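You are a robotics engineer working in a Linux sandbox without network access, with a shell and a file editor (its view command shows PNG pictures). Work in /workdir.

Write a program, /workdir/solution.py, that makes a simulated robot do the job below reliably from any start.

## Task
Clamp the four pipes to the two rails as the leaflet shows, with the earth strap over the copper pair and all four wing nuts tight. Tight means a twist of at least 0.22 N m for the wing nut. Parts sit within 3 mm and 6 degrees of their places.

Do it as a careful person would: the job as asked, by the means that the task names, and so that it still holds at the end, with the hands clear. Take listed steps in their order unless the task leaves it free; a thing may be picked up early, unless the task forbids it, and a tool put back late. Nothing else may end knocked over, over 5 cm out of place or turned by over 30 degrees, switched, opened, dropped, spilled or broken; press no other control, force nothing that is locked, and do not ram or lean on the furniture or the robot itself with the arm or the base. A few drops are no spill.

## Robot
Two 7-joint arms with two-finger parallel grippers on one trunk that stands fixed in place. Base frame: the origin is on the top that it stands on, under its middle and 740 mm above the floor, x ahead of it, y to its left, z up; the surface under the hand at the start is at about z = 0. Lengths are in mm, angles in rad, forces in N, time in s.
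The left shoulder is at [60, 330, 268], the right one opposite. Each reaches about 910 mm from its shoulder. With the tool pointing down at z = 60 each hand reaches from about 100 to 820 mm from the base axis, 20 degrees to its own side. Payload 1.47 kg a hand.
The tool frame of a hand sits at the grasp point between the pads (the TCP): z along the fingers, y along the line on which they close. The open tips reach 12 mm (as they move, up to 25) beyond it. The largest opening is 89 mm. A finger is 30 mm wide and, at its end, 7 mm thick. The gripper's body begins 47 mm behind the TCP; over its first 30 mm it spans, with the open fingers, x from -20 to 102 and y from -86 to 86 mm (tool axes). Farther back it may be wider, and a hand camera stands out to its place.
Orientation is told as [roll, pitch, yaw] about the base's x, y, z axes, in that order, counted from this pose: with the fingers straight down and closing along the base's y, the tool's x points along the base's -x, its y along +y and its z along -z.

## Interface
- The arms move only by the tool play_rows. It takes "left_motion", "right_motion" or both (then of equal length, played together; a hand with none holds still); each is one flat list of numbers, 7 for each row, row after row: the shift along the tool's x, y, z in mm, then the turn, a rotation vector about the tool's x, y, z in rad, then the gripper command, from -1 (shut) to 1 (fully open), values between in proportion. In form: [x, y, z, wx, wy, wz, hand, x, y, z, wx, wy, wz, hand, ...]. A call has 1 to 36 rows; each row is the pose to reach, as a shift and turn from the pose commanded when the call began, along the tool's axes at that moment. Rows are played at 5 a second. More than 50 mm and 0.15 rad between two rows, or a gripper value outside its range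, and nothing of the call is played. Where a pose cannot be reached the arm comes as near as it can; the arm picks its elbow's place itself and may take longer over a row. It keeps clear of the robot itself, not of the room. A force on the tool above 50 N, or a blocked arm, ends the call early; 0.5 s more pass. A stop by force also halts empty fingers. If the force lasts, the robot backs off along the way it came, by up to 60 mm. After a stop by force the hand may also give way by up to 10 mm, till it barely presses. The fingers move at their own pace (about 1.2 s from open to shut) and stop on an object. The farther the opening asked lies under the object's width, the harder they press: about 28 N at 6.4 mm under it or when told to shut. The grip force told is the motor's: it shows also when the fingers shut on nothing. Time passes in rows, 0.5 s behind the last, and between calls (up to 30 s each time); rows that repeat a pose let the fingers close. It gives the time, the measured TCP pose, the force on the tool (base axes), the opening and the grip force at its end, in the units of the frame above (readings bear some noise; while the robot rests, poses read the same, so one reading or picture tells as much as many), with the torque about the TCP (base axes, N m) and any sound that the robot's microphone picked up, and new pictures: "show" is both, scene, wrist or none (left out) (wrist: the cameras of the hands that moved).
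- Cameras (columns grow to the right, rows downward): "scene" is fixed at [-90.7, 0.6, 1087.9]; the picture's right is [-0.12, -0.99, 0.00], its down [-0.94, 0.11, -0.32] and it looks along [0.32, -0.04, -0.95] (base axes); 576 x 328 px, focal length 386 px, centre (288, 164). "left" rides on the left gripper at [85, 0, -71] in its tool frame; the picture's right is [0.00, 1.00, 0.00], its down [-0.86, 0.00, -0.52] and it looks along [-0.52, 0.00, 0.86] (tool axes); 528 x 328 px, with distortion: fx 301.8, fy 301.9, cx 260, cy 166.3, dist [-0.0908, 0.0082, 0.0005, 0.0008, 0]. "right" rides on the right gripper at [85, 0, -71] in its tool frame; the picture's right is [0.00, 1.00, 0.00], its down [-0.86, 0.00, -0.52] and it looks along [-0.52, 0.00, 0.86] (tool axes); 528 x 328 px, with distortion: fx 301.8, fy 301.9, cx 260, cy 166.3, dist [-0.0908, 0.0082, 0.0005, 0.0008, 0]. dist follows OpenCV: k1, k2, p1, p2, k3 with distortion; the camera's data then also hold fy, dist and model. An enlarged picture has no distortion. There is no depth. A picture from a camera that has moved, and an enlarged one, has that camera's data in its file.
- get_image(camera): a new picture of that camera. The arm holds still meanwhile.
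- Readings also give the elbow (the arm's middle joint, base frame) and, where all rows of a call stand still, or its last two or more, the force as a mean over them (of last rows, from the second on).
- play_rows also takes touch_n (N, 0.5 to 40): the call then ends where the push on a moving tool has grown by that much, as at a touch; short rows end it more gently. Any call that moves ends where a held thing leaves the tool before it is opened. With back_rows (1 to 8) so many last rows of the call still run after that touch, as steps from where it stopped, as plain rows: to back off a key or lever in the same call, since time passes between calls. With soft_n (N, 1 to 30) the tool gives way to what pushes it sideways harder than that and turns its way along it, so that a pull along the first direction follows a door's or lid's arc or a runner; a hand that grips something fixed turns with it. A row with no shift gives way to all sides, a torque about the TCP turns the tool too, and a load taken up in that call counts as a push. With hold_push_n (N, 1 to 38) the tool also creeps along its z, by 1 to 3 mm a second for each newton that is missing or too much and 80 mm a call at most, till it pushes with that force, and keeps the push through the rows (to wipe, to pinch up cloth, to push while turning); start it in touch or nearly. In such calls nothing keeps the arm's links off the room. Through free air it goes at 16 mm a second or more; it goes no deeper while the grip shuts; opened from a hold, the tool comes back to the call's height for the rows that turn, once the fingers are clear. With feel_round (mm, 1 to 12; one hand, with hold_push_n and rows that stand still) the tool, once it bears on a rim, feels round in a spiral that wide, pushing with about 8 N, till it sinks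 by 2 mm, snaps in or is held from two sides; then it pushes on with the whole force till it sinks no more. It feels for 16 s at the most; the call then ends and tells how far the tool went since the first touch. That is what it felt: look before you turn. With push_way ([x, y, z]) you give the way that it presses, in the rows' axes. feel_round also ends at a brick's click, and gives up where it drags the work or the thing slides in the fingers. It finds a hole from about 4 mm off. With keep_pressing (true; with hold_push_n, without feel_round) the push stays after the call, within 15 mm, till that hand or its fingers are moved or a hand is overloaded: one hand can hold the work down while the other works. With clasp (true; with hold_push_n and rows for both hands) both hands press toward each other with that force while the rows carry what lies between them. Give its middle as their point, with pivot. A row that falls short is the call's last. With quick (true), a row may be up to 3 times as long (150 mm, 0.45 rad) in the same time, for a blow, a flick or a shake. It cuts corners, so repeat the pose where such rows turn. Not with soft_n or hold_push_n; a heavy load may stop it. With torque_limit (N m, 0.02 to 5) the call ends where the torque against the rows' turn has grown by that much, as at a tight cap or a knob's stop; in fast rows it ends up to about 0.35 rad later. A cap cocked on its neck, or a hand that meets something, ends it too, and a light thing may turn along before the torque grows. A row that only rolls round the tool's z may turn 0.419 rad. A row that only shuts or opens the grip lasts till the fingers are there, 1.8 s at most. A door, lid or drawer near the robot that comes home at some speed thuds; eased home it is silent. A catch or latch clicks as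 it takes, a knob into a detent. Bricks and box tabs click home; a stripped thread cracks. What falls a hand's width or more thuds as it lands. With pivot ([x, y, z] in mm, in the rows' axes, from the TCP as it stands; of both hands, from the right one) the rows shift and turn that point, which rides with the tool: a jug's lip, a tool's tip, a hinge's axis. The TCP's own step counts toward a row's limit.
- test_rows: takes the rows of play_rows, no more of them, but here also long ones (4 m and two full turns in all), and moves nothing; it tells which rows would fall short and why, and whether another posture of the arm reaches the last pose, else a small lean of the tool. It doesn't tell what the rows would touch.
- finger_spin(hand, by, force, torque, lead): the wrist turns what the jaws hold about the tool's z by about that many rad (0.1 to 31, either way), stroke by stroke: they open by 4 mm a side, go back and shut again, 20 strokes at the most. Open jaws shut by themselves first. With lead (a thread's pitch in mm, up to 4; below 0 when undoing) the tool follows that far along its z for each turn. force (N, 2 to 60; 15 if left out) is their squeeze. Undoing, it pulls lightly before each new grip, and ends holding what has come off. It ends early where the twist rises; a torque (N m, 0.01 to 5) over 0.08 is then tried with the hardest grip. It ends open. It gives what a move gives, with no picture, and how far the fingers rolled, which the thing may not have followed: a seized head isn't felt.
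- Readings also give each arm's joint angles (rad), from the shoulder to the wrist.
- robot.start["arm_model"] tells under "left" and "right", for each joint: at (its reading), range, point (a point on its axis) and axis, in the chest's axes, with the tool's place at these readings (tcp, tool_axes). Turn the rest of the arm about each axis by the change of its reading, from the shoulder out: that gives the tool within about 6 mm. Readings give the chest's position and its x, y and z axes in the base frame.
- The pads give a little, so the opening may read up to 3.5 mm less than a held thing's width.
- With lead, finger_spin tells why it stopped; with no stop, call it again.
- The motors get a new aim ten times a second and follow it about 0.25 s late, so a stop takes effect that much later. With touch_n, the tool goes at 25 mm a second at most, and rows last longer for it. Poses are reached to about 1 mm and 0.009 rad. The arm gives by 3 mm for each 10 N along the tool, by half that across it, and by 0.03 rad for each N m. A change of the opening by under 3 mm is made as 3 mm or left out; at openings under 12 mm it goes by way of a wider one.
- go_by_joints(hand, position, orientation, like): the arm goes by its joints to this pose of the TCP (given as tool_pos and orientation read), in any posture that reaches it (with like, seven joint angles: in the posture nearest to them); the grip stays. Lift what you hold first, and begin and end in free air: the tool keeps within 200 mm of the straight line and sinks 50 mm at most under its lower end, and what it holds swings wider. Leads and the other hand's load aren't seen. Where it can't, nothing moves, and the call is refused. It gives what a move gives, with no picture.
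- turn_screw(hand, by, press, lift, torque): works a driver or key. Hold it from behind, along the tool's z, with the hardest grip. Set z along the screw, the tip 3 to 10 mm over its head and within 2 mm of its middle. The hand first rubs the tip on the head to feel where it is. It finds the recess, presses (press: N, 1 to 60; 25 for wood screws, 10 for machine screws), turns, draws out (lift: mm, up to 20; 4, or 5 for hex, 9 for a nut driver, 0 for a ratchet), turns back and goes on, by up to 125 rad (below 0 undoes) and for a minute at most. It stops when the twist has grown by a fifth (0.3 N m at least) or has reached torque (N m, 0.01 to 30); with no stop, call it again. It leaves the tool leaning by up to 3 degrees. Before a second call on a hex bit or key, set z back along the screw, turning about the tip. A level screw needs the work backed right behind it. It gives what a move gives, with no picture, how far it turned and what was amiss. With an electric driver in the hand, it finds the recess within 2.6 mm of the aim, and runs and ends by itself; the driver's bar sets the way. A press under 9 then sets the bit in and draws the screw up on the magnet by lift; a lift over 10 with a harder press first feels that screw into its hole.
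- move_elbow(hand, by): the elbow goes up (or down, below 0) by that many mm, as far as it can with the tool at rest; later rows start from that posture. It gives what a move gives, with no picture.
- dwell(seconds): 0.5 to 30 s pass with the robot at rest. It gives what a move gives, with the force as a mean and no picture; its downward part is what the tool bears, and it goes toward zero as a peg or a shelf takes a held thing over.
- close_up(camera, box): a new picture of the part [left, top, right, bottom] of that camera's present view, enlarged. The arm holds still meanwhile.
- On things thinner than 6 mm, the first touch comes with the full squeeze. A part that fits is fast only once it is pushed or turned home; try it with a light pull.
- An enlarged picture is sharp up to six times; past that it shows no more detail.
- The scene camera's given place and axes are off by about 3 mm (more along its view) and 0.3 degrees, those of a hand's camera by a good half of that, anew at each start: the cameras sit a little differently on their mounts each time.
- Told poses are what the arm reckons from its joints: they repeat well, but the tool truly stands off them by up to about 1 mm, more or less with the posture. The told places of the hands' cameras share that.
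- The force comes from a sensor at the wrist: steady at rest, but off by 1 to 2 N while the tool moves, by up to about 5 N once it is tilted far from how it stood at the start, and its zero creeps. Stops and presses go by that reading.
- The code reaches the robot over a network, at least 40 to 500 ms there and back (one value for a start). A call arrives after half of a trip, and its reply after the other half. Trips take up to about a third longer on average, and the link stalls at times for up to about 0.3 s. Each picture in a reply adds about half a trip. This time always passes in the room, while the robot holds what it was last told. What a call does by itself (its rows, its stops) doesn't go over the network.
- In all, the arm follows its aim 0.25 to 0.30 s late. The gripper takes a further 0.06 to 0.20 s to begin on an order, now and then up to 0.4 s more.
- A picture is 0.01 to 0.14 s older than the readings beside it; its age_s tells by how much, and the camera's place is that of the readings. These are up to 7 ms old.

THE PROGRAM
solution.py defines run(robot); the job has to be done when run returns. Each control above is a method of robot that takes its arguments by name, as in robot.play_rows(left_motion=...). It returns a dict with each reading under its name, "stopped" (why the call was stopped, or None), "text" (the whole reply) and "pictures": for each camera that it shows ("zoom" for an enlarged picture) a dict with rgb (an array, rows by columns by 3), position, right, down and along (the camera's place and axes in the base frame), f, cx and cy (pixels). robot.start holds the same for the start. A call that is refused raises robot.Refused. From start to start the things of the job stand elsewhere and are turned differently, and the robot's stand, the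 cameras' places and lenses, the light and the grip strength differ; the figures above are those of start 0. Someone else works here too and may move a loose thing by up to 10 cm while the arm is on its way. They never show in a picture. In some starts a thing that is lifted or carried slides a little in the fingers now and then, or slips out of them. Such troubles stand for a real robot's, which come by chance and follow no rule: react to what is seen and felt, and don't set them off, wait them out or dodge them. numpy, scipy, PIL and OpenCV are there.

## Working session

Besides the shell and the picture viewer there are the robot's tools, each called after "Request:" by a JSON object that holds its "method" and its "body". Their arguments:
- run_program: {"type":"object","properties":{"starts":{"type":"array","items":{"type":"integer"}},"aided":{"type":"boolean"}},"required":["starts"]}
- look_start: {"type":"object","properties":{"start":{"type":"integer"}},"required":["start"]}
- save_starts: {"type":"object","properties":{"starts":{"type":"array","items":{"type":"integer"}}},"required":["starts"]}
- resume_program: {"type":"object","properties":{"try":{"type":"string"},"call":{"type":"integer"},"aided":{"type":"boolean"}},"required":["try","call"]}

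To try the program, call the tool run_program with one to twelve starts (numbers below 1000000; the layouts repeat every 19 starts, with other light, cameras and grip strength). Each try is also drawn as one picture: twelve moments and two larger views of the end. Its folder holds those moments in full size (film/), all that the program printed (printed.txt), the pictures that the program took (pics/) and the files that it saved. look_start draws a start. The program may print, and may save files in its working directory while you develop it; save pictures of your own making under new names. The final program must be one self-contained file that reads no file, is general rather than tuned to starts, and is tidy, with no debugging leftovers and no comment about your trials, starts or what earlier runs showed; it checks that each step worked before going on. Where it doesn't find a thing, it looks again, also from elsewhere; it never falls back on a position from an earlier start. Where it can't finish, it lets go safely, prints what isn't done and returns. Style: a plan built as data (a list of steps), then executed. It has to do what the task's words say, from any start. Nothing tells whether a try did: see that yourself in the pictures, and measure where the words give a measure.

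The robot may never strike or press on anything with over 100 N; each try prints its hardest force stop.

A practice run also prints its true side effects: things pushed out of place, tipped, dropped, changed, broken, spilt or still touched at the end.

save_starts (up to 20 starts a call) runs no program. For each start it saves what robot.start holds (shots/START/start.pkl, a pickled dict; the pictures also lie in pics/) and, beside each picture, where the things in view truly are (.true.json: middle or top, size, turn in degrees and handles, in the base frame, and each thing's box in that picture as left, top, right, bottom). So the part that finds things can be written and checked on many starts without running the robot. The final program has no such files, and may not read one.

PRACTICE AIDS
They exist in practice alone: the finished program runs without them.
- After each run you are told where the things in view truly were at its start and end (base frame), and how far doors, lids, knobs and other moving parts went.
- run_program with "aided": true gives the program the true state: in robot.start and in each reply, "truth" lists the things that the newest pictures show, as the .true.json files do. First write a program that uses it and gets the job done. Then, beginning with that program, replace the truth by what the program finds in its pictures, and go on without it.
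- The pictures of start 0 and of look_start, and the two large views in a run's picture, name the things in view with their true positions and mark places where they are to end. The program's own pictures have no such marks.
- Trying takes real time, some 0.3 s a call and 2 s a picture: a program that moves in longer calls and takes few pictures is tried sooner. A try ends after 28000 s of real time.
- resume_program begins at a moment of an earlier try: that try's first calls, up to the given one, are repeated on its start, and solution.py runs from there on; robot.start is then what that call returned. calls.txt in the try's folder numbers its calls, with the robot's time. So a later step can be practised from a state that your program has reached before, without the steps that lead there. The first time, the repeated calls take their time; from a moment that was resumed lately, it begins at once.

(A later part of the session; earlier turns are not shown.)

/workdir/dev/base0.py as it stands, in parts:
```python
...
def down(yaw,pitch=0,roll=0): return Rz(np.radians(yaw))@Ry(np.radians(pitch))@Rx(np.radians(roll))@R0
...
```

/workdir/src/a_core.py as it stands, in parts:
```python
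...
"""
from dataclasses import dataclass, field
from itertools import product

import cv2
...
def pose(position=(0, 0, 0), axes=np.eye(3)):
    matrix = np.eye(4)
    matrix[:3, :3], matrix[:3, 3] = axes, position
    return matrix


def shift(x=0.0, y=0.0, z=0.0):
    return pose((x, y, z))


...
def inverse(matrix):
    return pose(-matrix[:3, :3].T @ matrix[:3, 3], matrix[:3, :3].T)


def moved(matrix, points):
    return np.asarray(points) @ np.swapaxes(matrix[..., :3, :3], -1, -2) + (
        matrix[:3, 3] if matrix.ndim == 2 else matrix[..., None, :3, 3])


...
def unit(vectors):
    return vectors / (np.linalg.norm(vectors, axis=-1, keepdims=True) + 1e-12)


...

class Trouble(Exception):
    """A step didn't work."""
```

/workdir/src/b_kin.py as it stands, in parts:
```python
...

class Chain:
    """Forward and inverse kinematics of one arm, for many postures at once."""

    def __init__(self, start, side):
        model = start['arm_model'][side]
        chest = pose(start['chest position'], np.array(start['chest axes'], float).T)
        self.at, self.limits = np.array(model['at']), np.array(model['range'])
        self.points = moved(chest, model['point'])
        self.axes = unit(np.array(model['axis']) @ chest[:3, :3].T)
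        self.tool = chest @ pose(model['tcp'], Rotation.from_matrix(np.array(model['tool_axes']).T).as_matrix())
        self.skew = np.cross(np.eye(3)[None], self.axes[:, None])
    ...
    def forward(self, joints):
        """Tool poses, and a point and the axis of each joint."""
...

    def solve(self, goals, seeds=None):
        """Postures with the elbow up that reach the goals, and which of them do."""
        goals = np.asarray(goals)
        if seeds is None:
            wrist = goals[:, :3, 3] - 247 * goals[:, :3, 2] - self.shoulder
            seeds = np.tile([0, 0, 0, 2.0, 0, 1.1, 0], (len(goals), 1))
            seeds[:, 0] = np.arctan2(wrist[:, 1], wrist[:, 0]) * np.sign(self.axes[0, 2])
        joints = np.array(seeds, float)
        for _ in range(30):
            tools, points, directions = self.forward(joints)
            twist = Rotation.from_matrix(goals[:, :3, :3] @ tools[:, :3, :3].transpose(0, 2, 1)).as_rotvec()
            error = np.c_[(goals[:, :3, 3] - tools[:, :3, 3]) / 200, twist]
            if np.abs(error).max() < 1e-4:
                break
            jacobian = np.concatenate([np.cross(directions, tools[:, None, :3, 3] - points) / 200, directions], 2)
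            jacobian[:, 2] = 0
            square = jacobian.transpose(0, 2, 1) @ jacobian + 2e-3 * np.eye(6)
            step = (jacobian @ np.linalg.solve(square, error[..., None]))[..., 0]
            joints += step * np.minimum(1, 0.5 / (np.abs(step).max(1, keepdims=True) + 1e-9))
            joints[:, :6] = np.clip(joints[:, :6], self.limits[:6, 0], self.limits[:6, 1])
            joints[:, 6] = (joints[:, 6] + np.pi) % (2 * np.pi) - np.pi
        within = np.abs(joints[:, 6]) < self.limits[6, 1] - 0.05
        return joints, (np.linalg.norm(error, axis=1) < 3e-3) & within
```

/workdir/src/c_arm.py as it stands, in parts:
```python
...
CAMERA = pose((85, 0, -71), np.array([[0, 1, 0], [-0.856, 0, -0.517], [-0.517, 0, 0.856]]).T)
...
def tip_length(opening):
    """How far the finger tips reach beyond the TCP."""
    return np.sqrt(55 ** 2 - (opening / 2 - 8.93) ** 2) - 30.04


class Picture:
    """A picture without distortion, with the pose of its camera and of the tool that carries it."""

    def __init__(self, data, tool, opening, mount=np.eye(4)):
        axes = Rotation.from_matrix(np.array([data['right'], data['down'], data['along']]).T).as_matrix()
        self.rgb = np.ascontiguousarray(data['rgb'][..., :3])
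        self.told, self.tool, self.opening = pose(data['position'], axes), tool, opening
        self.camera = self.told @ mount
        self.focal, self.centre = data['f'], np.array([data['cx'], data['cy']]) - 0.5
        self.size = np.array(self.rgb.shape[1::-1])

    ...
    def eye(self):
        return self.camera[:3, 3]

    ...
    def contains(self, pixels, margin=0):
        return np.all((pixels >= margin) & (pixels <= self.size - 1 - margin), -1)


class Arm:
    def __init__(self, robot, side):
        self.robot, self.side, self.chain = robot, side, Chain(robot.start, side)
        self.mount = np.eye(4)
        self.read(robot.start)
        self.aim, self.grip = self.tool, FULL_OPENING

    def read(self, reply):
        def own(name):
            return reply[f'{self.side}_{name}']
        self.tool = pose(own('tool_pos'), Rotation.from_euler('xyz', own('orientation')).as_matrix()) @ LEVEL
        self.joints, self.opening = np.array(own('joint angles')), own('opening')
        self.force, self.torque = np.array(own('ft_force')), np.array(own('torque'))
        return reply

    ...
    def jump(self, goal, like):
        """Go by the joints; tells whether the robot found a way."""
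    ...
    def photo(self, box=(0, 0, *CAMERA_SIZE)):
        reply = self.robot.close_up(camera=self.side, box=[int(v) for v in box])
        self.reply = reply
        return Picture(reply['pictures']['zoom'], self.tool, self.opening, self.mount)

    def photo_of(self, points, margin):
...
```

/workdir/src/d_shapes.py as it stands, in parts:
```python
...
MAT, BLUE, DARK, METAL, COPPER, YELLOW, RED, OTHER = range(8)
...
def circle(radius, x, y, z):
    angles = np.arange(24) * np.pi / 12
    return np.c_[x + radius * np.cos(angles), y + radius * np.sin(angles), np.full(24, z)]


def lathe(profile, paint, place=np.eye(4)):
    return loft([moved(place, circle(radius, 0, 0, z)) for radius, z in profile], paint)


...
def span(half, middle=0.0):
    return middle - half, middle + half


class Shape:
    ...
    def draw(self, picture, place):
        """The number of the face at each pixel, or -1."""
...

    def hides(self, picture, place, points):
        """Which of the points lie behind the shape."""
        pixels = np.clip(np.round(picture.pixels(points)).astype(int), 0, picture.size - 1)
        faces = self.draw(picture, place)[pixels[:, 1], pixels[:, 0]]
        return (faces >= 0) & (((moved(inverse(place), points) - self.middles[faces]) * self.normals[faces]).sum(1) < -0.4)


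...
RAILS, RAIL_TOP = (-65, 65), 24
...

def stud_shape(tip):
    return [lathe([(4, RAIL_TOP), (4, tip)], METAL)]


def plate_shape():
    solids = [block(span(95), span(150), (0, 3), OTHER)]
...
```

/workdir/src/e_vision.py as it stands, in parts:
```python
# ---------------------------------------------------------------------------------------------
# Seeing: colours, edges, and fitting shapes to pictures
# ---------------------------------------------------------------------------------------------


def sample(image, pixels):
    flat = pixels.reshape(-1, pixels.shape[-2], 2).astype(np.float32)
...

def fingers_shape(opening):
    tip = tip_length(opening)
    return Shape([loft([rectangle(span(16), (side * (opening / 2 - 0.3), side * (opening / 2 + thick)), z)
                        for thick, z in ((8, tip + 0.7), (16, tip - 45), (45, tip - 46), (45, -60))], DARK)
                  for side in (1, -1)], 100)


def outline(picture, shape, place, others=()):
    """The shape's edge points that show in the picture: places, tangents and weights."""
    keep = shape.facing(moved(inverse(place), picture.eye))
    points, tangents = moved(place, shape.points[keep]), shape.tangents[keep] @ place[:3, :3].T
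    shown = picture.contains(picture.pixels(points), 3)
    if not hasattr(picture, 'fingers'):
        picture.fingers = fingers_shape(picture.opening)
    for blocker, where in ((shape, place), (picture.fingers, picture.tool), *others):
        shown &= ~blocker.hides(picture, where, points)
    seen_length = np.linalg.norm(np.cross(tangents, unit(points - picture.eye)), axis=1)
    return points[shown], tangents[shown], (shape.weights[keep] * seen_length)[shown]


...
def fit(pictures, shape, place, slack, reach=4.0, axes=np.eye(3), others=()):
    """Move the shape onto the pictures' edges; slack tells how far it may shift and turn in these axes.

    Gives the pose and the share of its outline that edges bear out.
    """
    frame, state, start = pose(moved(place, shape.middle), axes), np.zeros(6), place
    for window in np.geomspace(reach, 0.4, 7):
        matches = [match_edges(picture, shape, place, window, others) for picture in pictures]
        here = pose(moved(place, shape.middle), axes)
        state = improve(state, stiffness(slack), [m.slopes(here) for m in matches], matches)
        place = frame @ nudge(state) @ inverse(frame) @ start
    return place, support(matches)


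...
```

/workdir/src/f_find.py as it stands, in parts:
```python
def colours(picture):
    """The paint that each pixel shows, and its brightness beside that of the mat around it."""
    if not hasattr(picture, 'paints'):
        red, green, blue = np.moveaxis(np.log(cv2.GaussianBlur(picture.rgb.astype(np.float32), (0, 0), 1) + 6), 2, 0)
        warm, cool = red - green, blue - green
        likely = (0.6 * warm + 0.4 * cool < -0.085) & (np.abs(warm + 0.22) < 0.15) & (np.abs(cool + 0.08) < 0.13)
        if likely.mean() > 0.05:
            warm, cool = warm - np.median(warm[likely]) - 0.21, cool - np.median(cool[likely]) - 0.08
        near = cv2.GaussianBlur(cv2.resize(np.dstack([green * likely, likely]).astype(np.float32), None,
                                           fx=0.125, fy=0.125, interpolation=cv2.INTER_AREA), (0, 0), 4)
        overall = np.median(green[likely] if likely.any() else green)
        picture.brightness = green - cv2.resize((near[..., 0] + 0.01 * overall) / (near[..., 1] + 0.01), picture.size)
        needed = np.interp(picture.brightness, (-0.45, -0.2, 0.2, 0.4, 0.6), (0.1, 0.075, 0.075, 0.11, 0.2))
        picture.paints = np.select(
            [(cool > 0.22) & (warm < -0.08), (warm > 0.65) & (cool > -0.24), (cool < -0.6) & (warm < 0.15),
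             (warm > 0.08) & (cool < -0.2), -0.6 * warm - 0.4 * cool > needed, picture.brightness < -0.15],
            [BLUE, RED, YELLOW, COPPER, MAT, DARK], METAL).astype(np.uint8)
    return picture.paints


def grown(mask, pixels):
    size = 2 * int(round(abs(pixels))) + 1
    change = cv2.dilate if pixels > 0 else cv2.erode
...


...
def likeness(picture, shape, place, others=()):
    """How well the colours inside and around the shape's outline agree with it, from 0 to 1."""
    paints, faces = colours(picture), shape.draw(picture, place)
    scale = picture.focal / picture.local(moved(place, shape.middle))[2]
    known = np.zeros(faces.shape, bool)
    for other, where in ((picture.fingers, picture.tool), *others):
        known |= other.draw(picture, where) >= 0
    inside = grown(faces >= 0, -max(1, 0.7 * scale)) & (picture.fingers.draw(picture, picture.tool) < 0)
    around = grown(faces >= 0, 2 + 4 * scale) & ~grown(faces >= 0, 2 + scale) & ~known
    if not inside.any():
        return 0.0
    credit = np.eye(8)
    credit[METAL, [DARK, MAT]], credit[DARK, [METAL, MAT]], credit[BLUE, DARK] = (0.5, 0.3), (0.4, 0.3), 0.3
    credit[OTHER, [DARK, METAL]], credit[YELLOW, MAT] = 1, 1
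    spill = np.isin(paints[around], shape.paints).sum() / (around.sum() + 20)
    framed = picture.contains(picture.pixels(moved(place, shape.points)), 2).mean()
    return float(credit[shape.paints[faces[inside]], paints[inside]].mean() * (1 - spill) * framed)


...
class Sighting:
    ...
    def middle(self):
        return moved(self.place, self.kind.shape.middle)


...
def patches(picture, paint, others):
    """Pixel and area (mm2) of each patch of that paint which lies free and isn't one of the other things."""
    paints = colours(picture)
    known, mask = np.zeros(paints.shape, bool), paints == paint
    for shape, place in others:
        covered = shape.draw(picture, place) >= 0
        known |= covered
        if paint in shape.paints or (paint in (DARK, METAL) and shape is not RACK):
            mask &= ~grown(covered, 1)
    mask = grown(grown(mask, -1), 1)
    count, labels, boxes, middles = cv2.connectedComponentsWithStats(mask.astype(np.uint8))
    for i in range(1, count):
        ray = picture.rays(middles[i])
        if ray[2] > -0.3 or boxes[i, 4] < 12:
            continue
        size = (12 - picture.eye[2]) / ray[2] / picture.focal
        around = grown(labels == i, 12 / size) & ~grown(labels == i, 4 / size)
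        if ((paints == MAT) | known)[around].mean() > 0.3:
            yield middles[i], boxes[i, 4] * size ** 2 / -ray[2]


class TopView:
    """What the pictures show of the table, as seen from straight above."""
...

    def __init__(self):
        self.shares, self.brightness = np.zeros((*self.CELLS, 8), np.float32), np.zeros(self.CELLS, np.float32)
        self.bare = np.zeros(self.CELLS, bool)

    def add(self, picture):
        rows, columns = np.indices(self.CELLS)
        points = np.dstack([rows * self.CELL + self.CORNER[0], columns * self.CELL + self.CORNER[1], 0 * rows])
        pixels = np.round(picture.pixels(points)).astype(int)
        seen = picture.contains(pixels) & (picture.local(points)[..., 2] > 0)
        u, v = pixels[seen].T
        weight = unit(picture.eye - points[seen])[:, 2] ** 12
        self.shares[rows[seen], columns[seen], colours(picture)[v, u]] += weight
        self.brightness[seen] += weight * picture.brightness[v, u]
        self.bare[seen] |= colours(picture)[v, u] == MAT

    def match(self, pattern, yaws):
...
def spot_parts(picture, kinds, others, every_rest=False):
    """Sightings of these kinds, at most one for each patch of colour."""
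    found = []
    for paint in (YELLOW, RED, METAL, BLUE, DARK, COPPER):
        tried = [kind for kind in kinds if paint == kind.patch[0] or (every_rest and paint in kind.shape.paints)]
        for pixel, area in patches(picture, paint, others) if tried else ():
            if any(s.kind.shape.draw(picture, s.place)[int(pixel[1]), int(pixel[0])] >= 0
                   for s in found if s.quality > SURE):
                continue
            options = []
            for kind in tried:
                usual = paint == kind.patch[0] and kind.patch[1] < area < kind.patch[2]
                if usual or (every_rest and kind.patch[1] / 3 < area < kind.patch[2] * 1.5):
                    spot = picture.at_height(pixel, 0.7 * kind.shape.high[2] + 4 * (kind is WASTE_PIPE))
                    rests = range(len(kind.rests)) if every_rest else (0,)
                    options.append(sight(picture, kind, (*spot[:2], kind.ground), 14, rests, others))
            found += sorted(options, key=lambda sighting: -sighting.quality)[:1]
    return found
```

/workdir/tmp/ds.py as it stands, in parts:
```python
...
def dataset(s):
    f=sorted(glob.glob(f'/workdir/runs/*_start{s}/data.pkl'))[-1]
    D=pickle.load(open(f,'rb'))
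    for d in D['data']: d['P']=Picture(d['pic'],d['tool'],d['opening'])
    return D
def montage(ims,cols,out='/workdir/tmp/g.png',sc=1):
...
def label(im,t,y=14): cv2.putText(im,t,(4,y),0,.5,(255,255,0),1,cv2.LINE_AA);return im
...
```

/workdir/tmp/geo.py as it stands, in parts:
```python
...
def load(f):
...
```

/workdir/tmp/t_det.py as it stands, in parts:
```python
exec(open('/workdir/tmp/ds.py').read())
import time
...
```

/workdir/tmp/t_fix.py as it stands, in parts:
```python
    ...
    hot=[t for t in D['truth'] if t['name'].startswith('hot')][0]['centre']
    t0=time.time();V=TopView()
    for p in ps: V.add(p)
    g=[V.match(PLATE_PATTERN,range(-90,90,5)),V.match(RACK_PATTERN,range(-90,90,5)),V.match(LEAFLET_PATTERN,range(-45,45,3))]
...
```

```bash
cd /workdir; python3 - <<'E'
import re
def sub(f,a,b,n=1):
    s=open(f).read(); assert a in s,(f,a); open(f,'w').write(s.replace(a,b) if n==0 else s.replace(a,b,n))
sub('src/a_core.py','''class Trouble''','''def lean(tools):
    """How far the fingers point away from straight down."""
    return np.degrees(np.arccos(np.clip(-np.asarray(tools)[..., 2, 2], -1, 1)))


class Trouble''')
sub('src/b_kin.py','''    def solve(self, goals, seeds=None):
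        """Postures with the elbow up that reach the goals, and which of them do."""
        goals = np.asarray(goals)
        if seeds is None:
            wrist = goals[:, :3, 3] - 247 * goals[:, :3, 2] - self.shoulder
            seeds = np.tile([0, 0, 0, 2.0, 0, 1.1, 0], (len(goals), 1))
            seeds[:, 0] = np.arctan2(wrist[:, 1], wrist[:, 0]) * np.sign(self.axes[0, 2])
        joints = np.array(seeds, float)
''','''    def postures(self, goals):
        """Postures with the elbow up that reach the goals, and which of them do."""
        goals = np.asarray(goals).reshape(-1, 4, 4)
        wrist = goals[:, :3, 3] - WRIST_LENGTH * goals[:, :3, 2] - self.shoulder
        joints, reached = np.zeros((len(goals), 7)), np.zeros(len(goals), bool)
        for twist in (0, 1.3, -1.3):
            left = ~reached & (np.linalg.norm(wrist, axis=1) < 780) & ((twist == 0) | (lean(goals) > 25))
            if left.any():
                seeds = np.tile([0, 0, 0, 2.0, twist, 1.1, 0], (left.sum(), 1))
                seeds[:, 0] = np.arctan2(wrist[left, 1], wrist[left, 0]) * np.sign(self.axes[0, 2])
                joints[left], reached[left] = self.solve(goals[left], seeds)
                reached &= np.abs(joints[:, 4]) < 2.2
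        return joints, reached

    def solve(self, goals, seeds):
        """Postures near the seeds that reach the goals, and which of them do."""
        goals, joints = np.asarray(goals), np.array(seeds, float)
''')
sub('src/b_kin.py','''

class Chain:''','''
WRIST_LENGTH = 247


class Chain:''')
sub('src/c_arm.py','''    def __init__(self, data, tool, opening, mount=np.eye(4)):''','''    def __init__(self, data, opening, mount=np.eye(4)):''')
sub('src/c_arm.py','''        self.told, self.tool, self.opening = pose(data['position'], axes), tool, opening
        self.camera = self.told @ mount
''','''        self.told, self.opening, self.covers = pose(data['position'], axes), opening, {}
        self.camera, self.tool = self.told @ mount, self.told @ inverse(CAMERA)
''')
sub('src/c_arm.py','''margin), -1)
''','''margin), -1)

    def cover(self, shape, place):
        """The drawing of a thing that stays where it is."""
        key = shape, place.tobytes(), self.camera.tobytes()
        if key not in self.covers:
            self.covers[key] = shape.draw(self, place).astype(np.int16)
        return self.covers[key]

    def shown(self, things):
        """Those of the things that may come into the picture."""
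        def inside(shape, place):
            local = self.local(moved(place, shape.middle))
            return np.all(np.abs(self.focal * local[:2] + (self.centre - self.size / 2) * local[2])
                          < self.size / 2 * local[2] + 1.5 * shape.radius * self.focal)
        return [thing for thing in things if inside(*thing)]
''')
sub('src/c_arm.py','''        self.reply = reply
        return Picture(reply['pictures']['zoom'], self.tool, self.opening, self.mount)
''','''        picture = Picture(reply['pictures']['zoom'], self.opening, self.mount)
        self.tool = picture.tool
        return picture
''')
sub('src/c_arm.py','''        self.mount = np.eye(4)
''','''        self.mount, self.plate, self.load = np.eye(4), None, None
''')
sub('src/d_shapes.py','''    def hides(self, picture, place, points):
        """Which of the points lie behind the shape."""
        pixels = np.clip(np.round(picture.pixels(points)).astype(int), 0, picture.size - 1)
        faces = self.draw(picture, place)[pixels[:, 1], pixels[:, 0]]
''','''    def hides(self, drawing, place, points, pixels):
        """Which of the points lie behind the shape."""
        faces = drawing[pixels[:, 1], pixels[:, 0]]
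''')
sub('src/d_shapes.py','''def stud_shape(tip):
    return [lathe([(4, RAIL_TOP), (4, tip)], METAL)]


''','')
sub('src/e_vision.py','''    shown = picture.contains(picture.pixels(points), 3)
    if not hasattr(picture, 'fingers'):
        picture.fingers = fingers_shape(picture.opening)
    for blocker, where in ((shape, place), (picture.fingers, picture.tool), *others):
        shown &= ~blocker.hides(picture, where, points)
''','''    pixels = np.clip(np.round(picture.pixels(points)), 0, picture.size - 1).astype(int)
    shown = picture.contains(pixels, 3) & ~shape.hides(shape.draw(picture, place), place, points, pixels)
    for blocker, where in (fingers(picture), *others):
        shown &= ~blocker.hides(picture.cover(blocker, where), where, points, pixels)
''')
sub('src/e_vision.py','''def fingers_shape(opening):
    tip''','''def fingers(picture):
    return fingers_shape(round(picture.opening, 1)), picture.tool


@lru_cache(8)
def fingers_shape(opening):
    tip''')
sub('src/e_vision.py','''    frame, state, start = pose(moved(place, shape.middle), axes), np.zeros(6), place
''','''    frame, state, start = pose(moved(place, shape.middle), axes), np.zeros(6), place
''')
sub('src/a_core.py','''from dataclasses import dataclass, field
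''','''from dataclasses import dataclass
from functools import lru_cache
''')
sub('src/f_find.py','''    for other, where in ((picture.fingers, picture.tool), *others):
        known |= other.draw(picture, where) >= 0
    inside = grown(faces >= 0, -max(1, 0.7 * scale)) & (picture.fingers.draw(picture, picture.tool) < 0)
''','''    for other in (fingers(picture), *others):
        known |= picture.cover(*other) >= 0
    inside = grown(faces >= 0, -max(1, 0.7 * scale)) & (picture.cover(*fingers(picture)) < 0)
''')
sub('src/f_find.py','''        covered = shape.draw(picture, place) >= 0
''','''        covered = picture.cover(shape, place) >= 0
''')
sub('src/f_find.py','''s.kind.shape.draw(picture, s.place)[int''','''picture.cover(s.kind.shape, s.place)[int''')
sub('tmp/ds.py',"Picture(d['pic'],d['tool'],d['opening'])","Picture(d['pic'],d['opening'])")
E
python3 tmp/t_fix.py; python3 tmp/t_det.py 3 5
```

```text
0 (0.6, -213.6, 0.6, 0.79) rack (-0.9, 86.9, 0.0, 0.72) leaf [631.95   5.8 ] 10.2 0.87 []
1 (-1.7, -213.9, 0.1, 0.97) rack (2.3, 87.8, 0.1, 0.65) leaf [641.02 214.  ] 10.8 0.74 [([633.0, 221.0], 10.0)]
2 (1.0, -212.5, 0.2, 0.96) rack (0.3, 88.4, 0.1, 0.73) leaf [615.04 247.63] 11.8 0.82 []
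3 (-0.6, -212.4, -0.3, 0.89) rack (0.0, 89.2, 0.0, 0.73) leaf [636.18  -7.2 ] 8.1 0.77 []
4 (1.9, -211.9, 0.0, 0.96) rack (-1.3, 88.3, 0.1, 0.56) leaf [646.34 188.84] 4.4 0.9 [([643.0, 188.0], 4.0)]
5 (-1.3, -213.8, 0.2, 0.73) rack (0.5, 85.2, -0.8, 0.41) leaf [622.24 138.3 ] 2.9 0.82 []
6 (1.3, -212.9, 0.6, 0.83) rack (0.8, 86.4, -0.2, 0.68) leaf [ 553.68 -247.01] 4.1 0.86 []
7 (-0.3, -215.0, 0.1, 0.92) rack (-0.1, 86.5, -0.2, 0.64) leaf [625.16   2.7 ] 5.8 0.88 []
8 (0.8, -211.6, 0.0, 0.92) rack (-3.7, 86.6, -0.0, 0.64) leaf [642.06 -95.52] 0.2 0.9 [([641.0, -96.0], 0.0)]
9 (-0.8, -211.2, 0.0, 0.92) rack (-0.9, 87.7, -0.1, 0.55) leaf [614.18 104.17] -0.7 0.84 [([614.0, 103.0], -1.0)]
10 (0.5, -213.8, 0.0, 0.9) rack (0.2, 87.3, -0.0, 0.67) leaf [654.65 -43.27] 3.0 0.6 [([648.0, -43.0], 5.0)]
11 (-3.1, -211.7, 0.2, 0.93) rack (2.0, 88.2, 0.1, 0.66) leaf [648.53 225.93] -4.5 0.77 []
12 (1.8, -213.8, -0.0, 0.97) rack (1.5, 85.9, 0.0, 0.65) leaf [612.75 -19.61] -2.0 0.94 [([608.0, -18.0], -2.0)]
3 11 s; 0.92 0.83; 0.95 0.92 |0.18; 0.90 0.85 |0.23; 0.89 0.83 |0.16; 0.91; 0.96 |0.01; 0.98 0.96 |0.21; 0.93; 0.90 0.90 0.83 0.83?[472, -126] |0.54
5 8 s; 0.96 0.92 |0.00; 0.84 0.57 |0.21; 0.91 0.88; 0.85 0.83 |0.22; 0.88; 0.95 |0.02; 0.98 0.97 |0.29; 0.65; 0.94 0.89 0.88 0.64 |0.62
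```

```bash
cd /workdir; python3 - <<'E'
def sub(f,a,b,n=1):
    s=open(f).read(); assert a in s,(f,a); open(f,'w').write(s.replace(a,b) if n==0 else s.replace(a,b,n))
sub('src/f_find.py','''    def __init__(self):
        self.shares, self.brightness = np.zeros((*self.CELLS, 8), np.float32), np.zeros(self.CELLS, np.float32)
        self.bare = np.zeros(self.CELLS, bool)

    def add(self, picture):
''','''    def __init__(self, pictures, known=()):
        self.shares, self.brightness = np.zeros((*self.CELLS, 8), np.float32), np.zeros(self.CELLS, np.float32)
        self.bare = np.zeros(self.CELLS, bool)
        for picture in pictures:
            self.add(picture, known)

    def add(self, picture, known):
''')
sub('src/f_find.py','''        self.bare[seen] |= colours(picture)[v, u] == MAT
''','''        covered = sum((picture.cover(*thing) >= 0 for thing in picture.shown(known)), colours(picture) == MAT)
        self.bare[seen] |= covered[v, u]

    def clutter(self, tallest):
        """Heights to reckon with where the mat didn't show: the wider a patch, the taller the thing may be."""
        strange = grown(grown((self.shares.sum(2) > 0) & ~self.bare, -1), 1)
        strange[:(130 - self.CORNER[0]) // self.CELL] = False
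        depth = cv2.distanceTransform(strange.astype(np.uint8), cv2.DIST_L2, 3) * self.CELL
        return np.minimum(tallest, 20 + 3 * depth) * strange
''')
sub('tmp/t_fix.py','''V=TopView()
    for p in ps: V.add(p)''','V=TopView(ps)')
E
cat > tmp/t_clut.py <<'E'
exec(open('/workdir/tmp/ds.py').read())
import os
FX=pickle.load(open('/workdir/tmp/fx.pkl','rb'))
KINDS=[SMALL_SADDLE,LARGE_SADDLE,SMALL_TOP,LARGE_TOP,HOT_PIPE,COLD_PIPE,WASTE_PIPE,STRAP,NUT];N=[2,2,2,2,1,1,2,1,4]
ims=[];SV={}
for s in range(13):
    D=dataset(s);ps=[d['P'] for d in D['data'] if d['tag'].startswith('surv')]
    fx=[(PLATE,FX[s][0]),(LEAFLET,FX[s][2]),(RACK,FX[s][1]),(COLUMN,shift(60,330)),(COLUMN,shift(60,-330)),(MAST,shift())]
    al=[]
    for p in ps: al+=spot_parts(p,KINDS,p.shown(fx))
    al.sort(key=lambda x:-x.quality);keep=[]
    for x in al:
        if x.quality>.3 and all(np.linalg.norm(x.middle-k.middle)>18 for k in keep): keep.append(x)
    SV[s]=[(k.kind.name,k.place,k.quality) for k in keep]
    V=TopView(ps,fx+[(k.kind.shape,k.place) for k in keep]);c=V.clutter(280)
    im=np.dstack([np.where(c>0,80+c*.6,0),(V.shares.sum(2)>0)*60,c*0]).astype(np.uint8)
    for k in keep: cv2.circle(im,tuple(((k.middle[1::-1]-V.CORNER[::-1])/4).astype(int).tolist()),3,(255,255,255) if k.quality>.55 else (0,150,255),-1)
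    ims.append(label(np.ascontiguousarray(im[::-1,::-1]),str(s)))
    SV[s,'c']=c
montage(ims,3);pickle.dump(SV,open('/workdir/tmp/sv.pkl','wb'))
E
python3 tmp/t_clut.py
```

```text
(no output)
```

View /workdir/tmp/g.png

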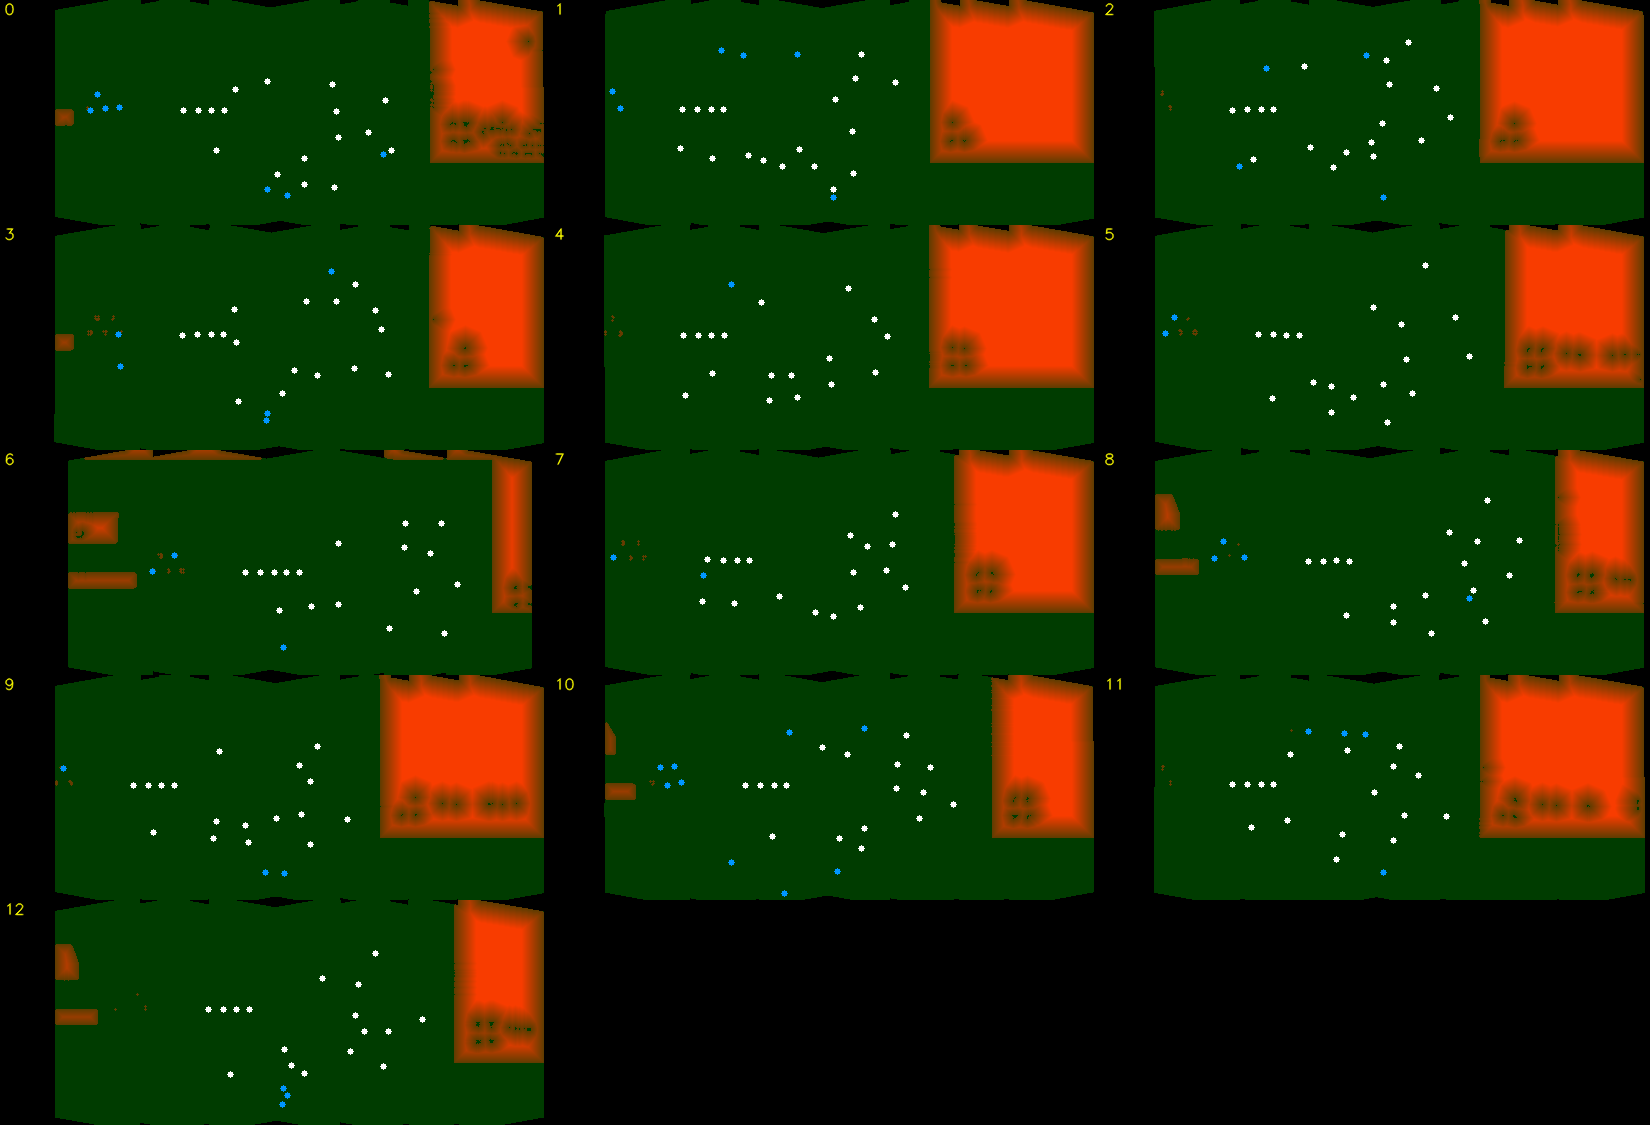

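```bash
cd /workdir; python3 - <<'E'
def sub(f,a,b,n=1):
    s=open(f).read(); assert a in s,(f,a); open(f,'w').write(s.replace(a,b) if n==0 else s.replace(a,b,n))
sub('src/f_find.py','''        strange = grown(grown((self.shares.sum(2) > 0) & ~self.bare, -1), 1)
''','''        strange = grown(grown(grown((self.shares.sum(2) > 0) & ~self.bare, -1), 4), -3)
''')
sub('src/f_find.py','''def colours(picture):''','''# ---------------------------------------------------------------------------------------------
# Finding things
# ---------------------------------------------------------------------------------------------


def colours(picture):''')
sub('src/e_vision.py','Seeing: colours, edges, and fitting shapes to pictures','Fitting shapes to the edges in pictures')
E
cat > src/g_room.py <<'E'
# ---------------------------------------------------------------------------------------------
# The room, and the ways of an arm through it
# ---------------------------------------------------------------------------------------------

TALLEST, TABLE_DEPTH, LINK_RADIUS = 280, 735, 52


def lattice(xs, ys, zs, step):
    """Points that fill a box."""
    lines = [np.linspace(low, high, int(np.ceil(abs(high - low) / step)) + 1) for low, high in (xs, ys, zs)]
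    return np.stack(np.meshgrid(*lines), -1).reshape(-1, 3)


@lru_cache(32)
def finger_points(opening, shut):
    """Points of the space that the fingers sweep as they shut from one opening to another."""
    tip, face = max(tip_length(opening), tip_length(shut)), opening / 2
    points = np.r_[lattice(span(15.5), (shut / 2, face + 7), (tip, tip), 3.5),
                   lattice(span(15.5), (face, face + 7), (tip - 30, tip - 10), 10),
                   lattice(span(8), (face + 10.5, face + 14), (tip - 10, tip - 10), 4),
                   lattice(span(14), (face + 8, face + 17), (tip - 42, tip - 42), 5)]
    return np.r_[points, points * (1, -1, 1)]


@lru_cache(32)
def body_points(opening):
    """Points on the gripper's links, its body and its camera."""
    return np.r_[lattice(span(6), span(53 + 0.36 * opening), (-47, -47), 7),
                 lattice((-20, 26), span(52), (-47, -47), 12), lattice(span(36), span(52), (-150, -100), 25),
                 lattice((69, 102), span(15), (-98, -67), 16), lattice((-55, -32), span(25), (-118, -82), 25)]


class Room:
    """What stands on the table: fixtures, loose parts, mounted parts, and clutter of unknown kind."""
    CELL, CORNER, CELLS = TopView.CELL / 2, TopView.CORNER, tuple(2 * n for n in TopView.CELLS)

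    def __init__(self, shoulders):
        self.fixtures = [(MAST, shift()), *((COLUMN, shift(x, y)) for x, y, _ in shoulders)]
        self.loose, self.mounted = [], []
        self.clutter = np.full(TopView.CELLS, TALLEST)

    def things(self, without=None):
        return self.fixtures + [(p.kind.shape, p.place) for p in self.loose + self.mounted if p is not without]

    def heights(self, without=None):
        faces, canvas = [], np.zeros(self.CELLS, np.float32)
        for shape, place in self.things(without):
            corners = moved(place, shape.corners)
            cells = np.round((corners[:, :2] - self.CORNER)[:, ::-1] / self.CELL * 8).astype(np.int32)
            tops = np.maximum.reduceat(corners[:, 2], shape.cuts[:-1])
            faces += [(float(tops[i]), cells[shape.cuts[i]:shape.cuts[i + 1]])
                      for i in np.flatnonzero(shape.normals @ place[2, :3] > 0.01)]
        for top, cells in sorted(faces, key=lambda face: face[0]):
            cv2.fillPoly(canvas, [cells], top, shift=3)
        canvas[int((TABLE_DEPTH - self.CORNER[0]) / self.CELL):] = 1000
        return np.maximum(canvas, np.kron(self.clutter, np.ones((2, 2))).astype(np.float32))


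class Space:
    """Tells how far points and arms stay above the things in the room."""

    def __init__(self, room, without=None):
        self.layers = {0: room.heights(without)}

    def ground(self, points, margin=0):
        """The greatest height within the margin around each point."""
        cells = int(round(margin / Room.CELL))
        if cells not in self.layers:
            disc = cv2.getStructuringElement(cv2.MORPH_ELLIPSE, (2 * cells + 1,) * 2)
            self.layers[cells] = cv2.dilate(self.layers[0], disc)
        index = np.clip(np.round((points[..., :2] - Room.CORNER) / Room.CELL).astype(int), 0, np.array(Room.CELLS) - 1)
        return self.layers[cells][index[..., 0], index[..., 1]]

    def headroom(self, tools, points, margin):
        points = moved(np.asarray(tools), points)
        return (points[..., 2] - self.ground(points, margin)).min(-1)

    def fits_hand(self, tools, opening, margin, headroom, load=None):
        fits = self.headroom(tools, finger_points(opening, opening), margin) > headroom
        if load is not None:
            fits &= self.headroom(tools, moved(load.place, load.kind.shape.points[::3]), margin) > headroom
        return fits & (self.headroom(tools, body_points(opening), max(margin, 6)) > max(headroom, 3))

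    def fits_links(self, chain, joints):
        tools, points, _ = chain.forward(joints)
        centres = np.concatenate([moved(tools, [(0, 0, -190), (0, 0, -WRIST_LENGTH)]), points[:, 5:6],
                                  (points[:, 3:4] + 2 * points[:, 5:6]) / 3], 1)
        return (centres[..., 2] - self.ground(centres, LINK_RADIUS)).min(1) > LINK_RADIUS - 10

    def reach(self, arm, tools, opening, margin, headroom, load=None):
        """Postures for these tool poses, and which of them the arm can take without touching anything."""
        tools = np.asarray(tools).reshape(-1, 4, 4)
        joints, able = np.zeros((len(tools), 7)), self.fits_hand(tools, opening, margin, headroom, load)
        if able.any():
            joints[able], reached = arm.chain.postures(tools[able])
            able[able] = reached & self.fits_links(arm.chain, joints[able])
        return joints, able

    def in_sight(self, eyes, target):
        rays = np.asarray(eyes) - target
        points = target + unit(rays)[:, None] * np.linspace(40, np.linalg.norm(rays, axis=1), 40).T[..., None]
        return (points[..., 2] > self.ground(points, 8)).all(1)


def routes(arm, goal, posture):
    """Lists of postures that lead to the goal: ever higher ones, at last by way of the arm's home circle."""
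    chain = arm.chain
    for level in (0, 80, 120, 170, 230, 300, 360):
        ends = [shift(z=max(0, level - tool[2, 3])) @ tool for tool in (arm.aim, goal)]
        (rise, fall), reached = chain.solve(ends, [arm.joints, posture])
        rises = [rise] * int(reached[0] and ends[0][2, 3] > arm.aim[2, 3] + 15)
        falls = [fall] * int(reached[1] and ends[1][2, 3] > goal[2, 3] + 15)
        yield [*rises, *falls, posture]
        if level > 150:
            turns = np.clip([arm.joints[0], posture[0]], -2, 2)
            homes = [np.array([a, 0.05, 0, 1.7, 0, 1.39, q[6]]) for a, q in zip(turns, (arm.joints, posture))]
            yield [*rises, *homes, *falls, posture]


def legs(chain, start, end):
    """The move split until each leg keeps near to its straight line, and postures all along it."""
    between_ends = np.linspace(start, end, int(np.abs(end - start).max() / 0.03) + 3)
    points = chain.forward(between_ends)[0][:, :3, 3]
    sink = min(points[0, 2], points[-1, 2]) - points[:, 2].min()
    if sink > 35 or np.linalg.norm(points - np.linspace(points[0], points[-1], len(points)), axis=1).max() > 160:
        middle = (start + end) / 2
        return legs(chain, start, middle)[0] + legs(chain, middle, end)[0], between_ends
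    return [end], between_ends


def travel(arm, space, goal, posture):
    """Take the arm through free air to the goal; tells whether it got there."""
    def clear(joints):
        tools = arm.chain.forward(joints)[0]
        from_ends = np.minimum(*(np.linalg.norm(tools[:, :3, 3] - end[:3, 3], axis=1) for end in (arm.aim, goal)))
        roomy = space.fits_hand(tools, round(arm.opening), 16, 28, arm.load)
        tight = space.fits_hand(tools, round(arm.opening), 4, 5, arm.load)
        return np.all((from_ends < 12) | (space.fits_links(arm.chain, joints) & (roomy | (tight & (from_ends < 50)))))

    for _ in range(3):
        origin = arm.aim
        for route in routes(arm, goal, posture):
            pieces = [legs(arm.chain, a, b) for a, b in zip([arm.joints, *route], route)]
            if not clear(np.concatenate([piece[1] for piece in pieces])):
                continue
            stops = np.array([stop for piece in pieces for stop in piece[0]])
            if all(arm.jump(*leg) for leg in zip([*arm.chain.forward(stops)[0][:-1], goal], stops)):
                return True
            if arm.aim is not origin:
                break
        if arm.aim is origin:
            break
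    return False
E
```

```text
(no output)
```

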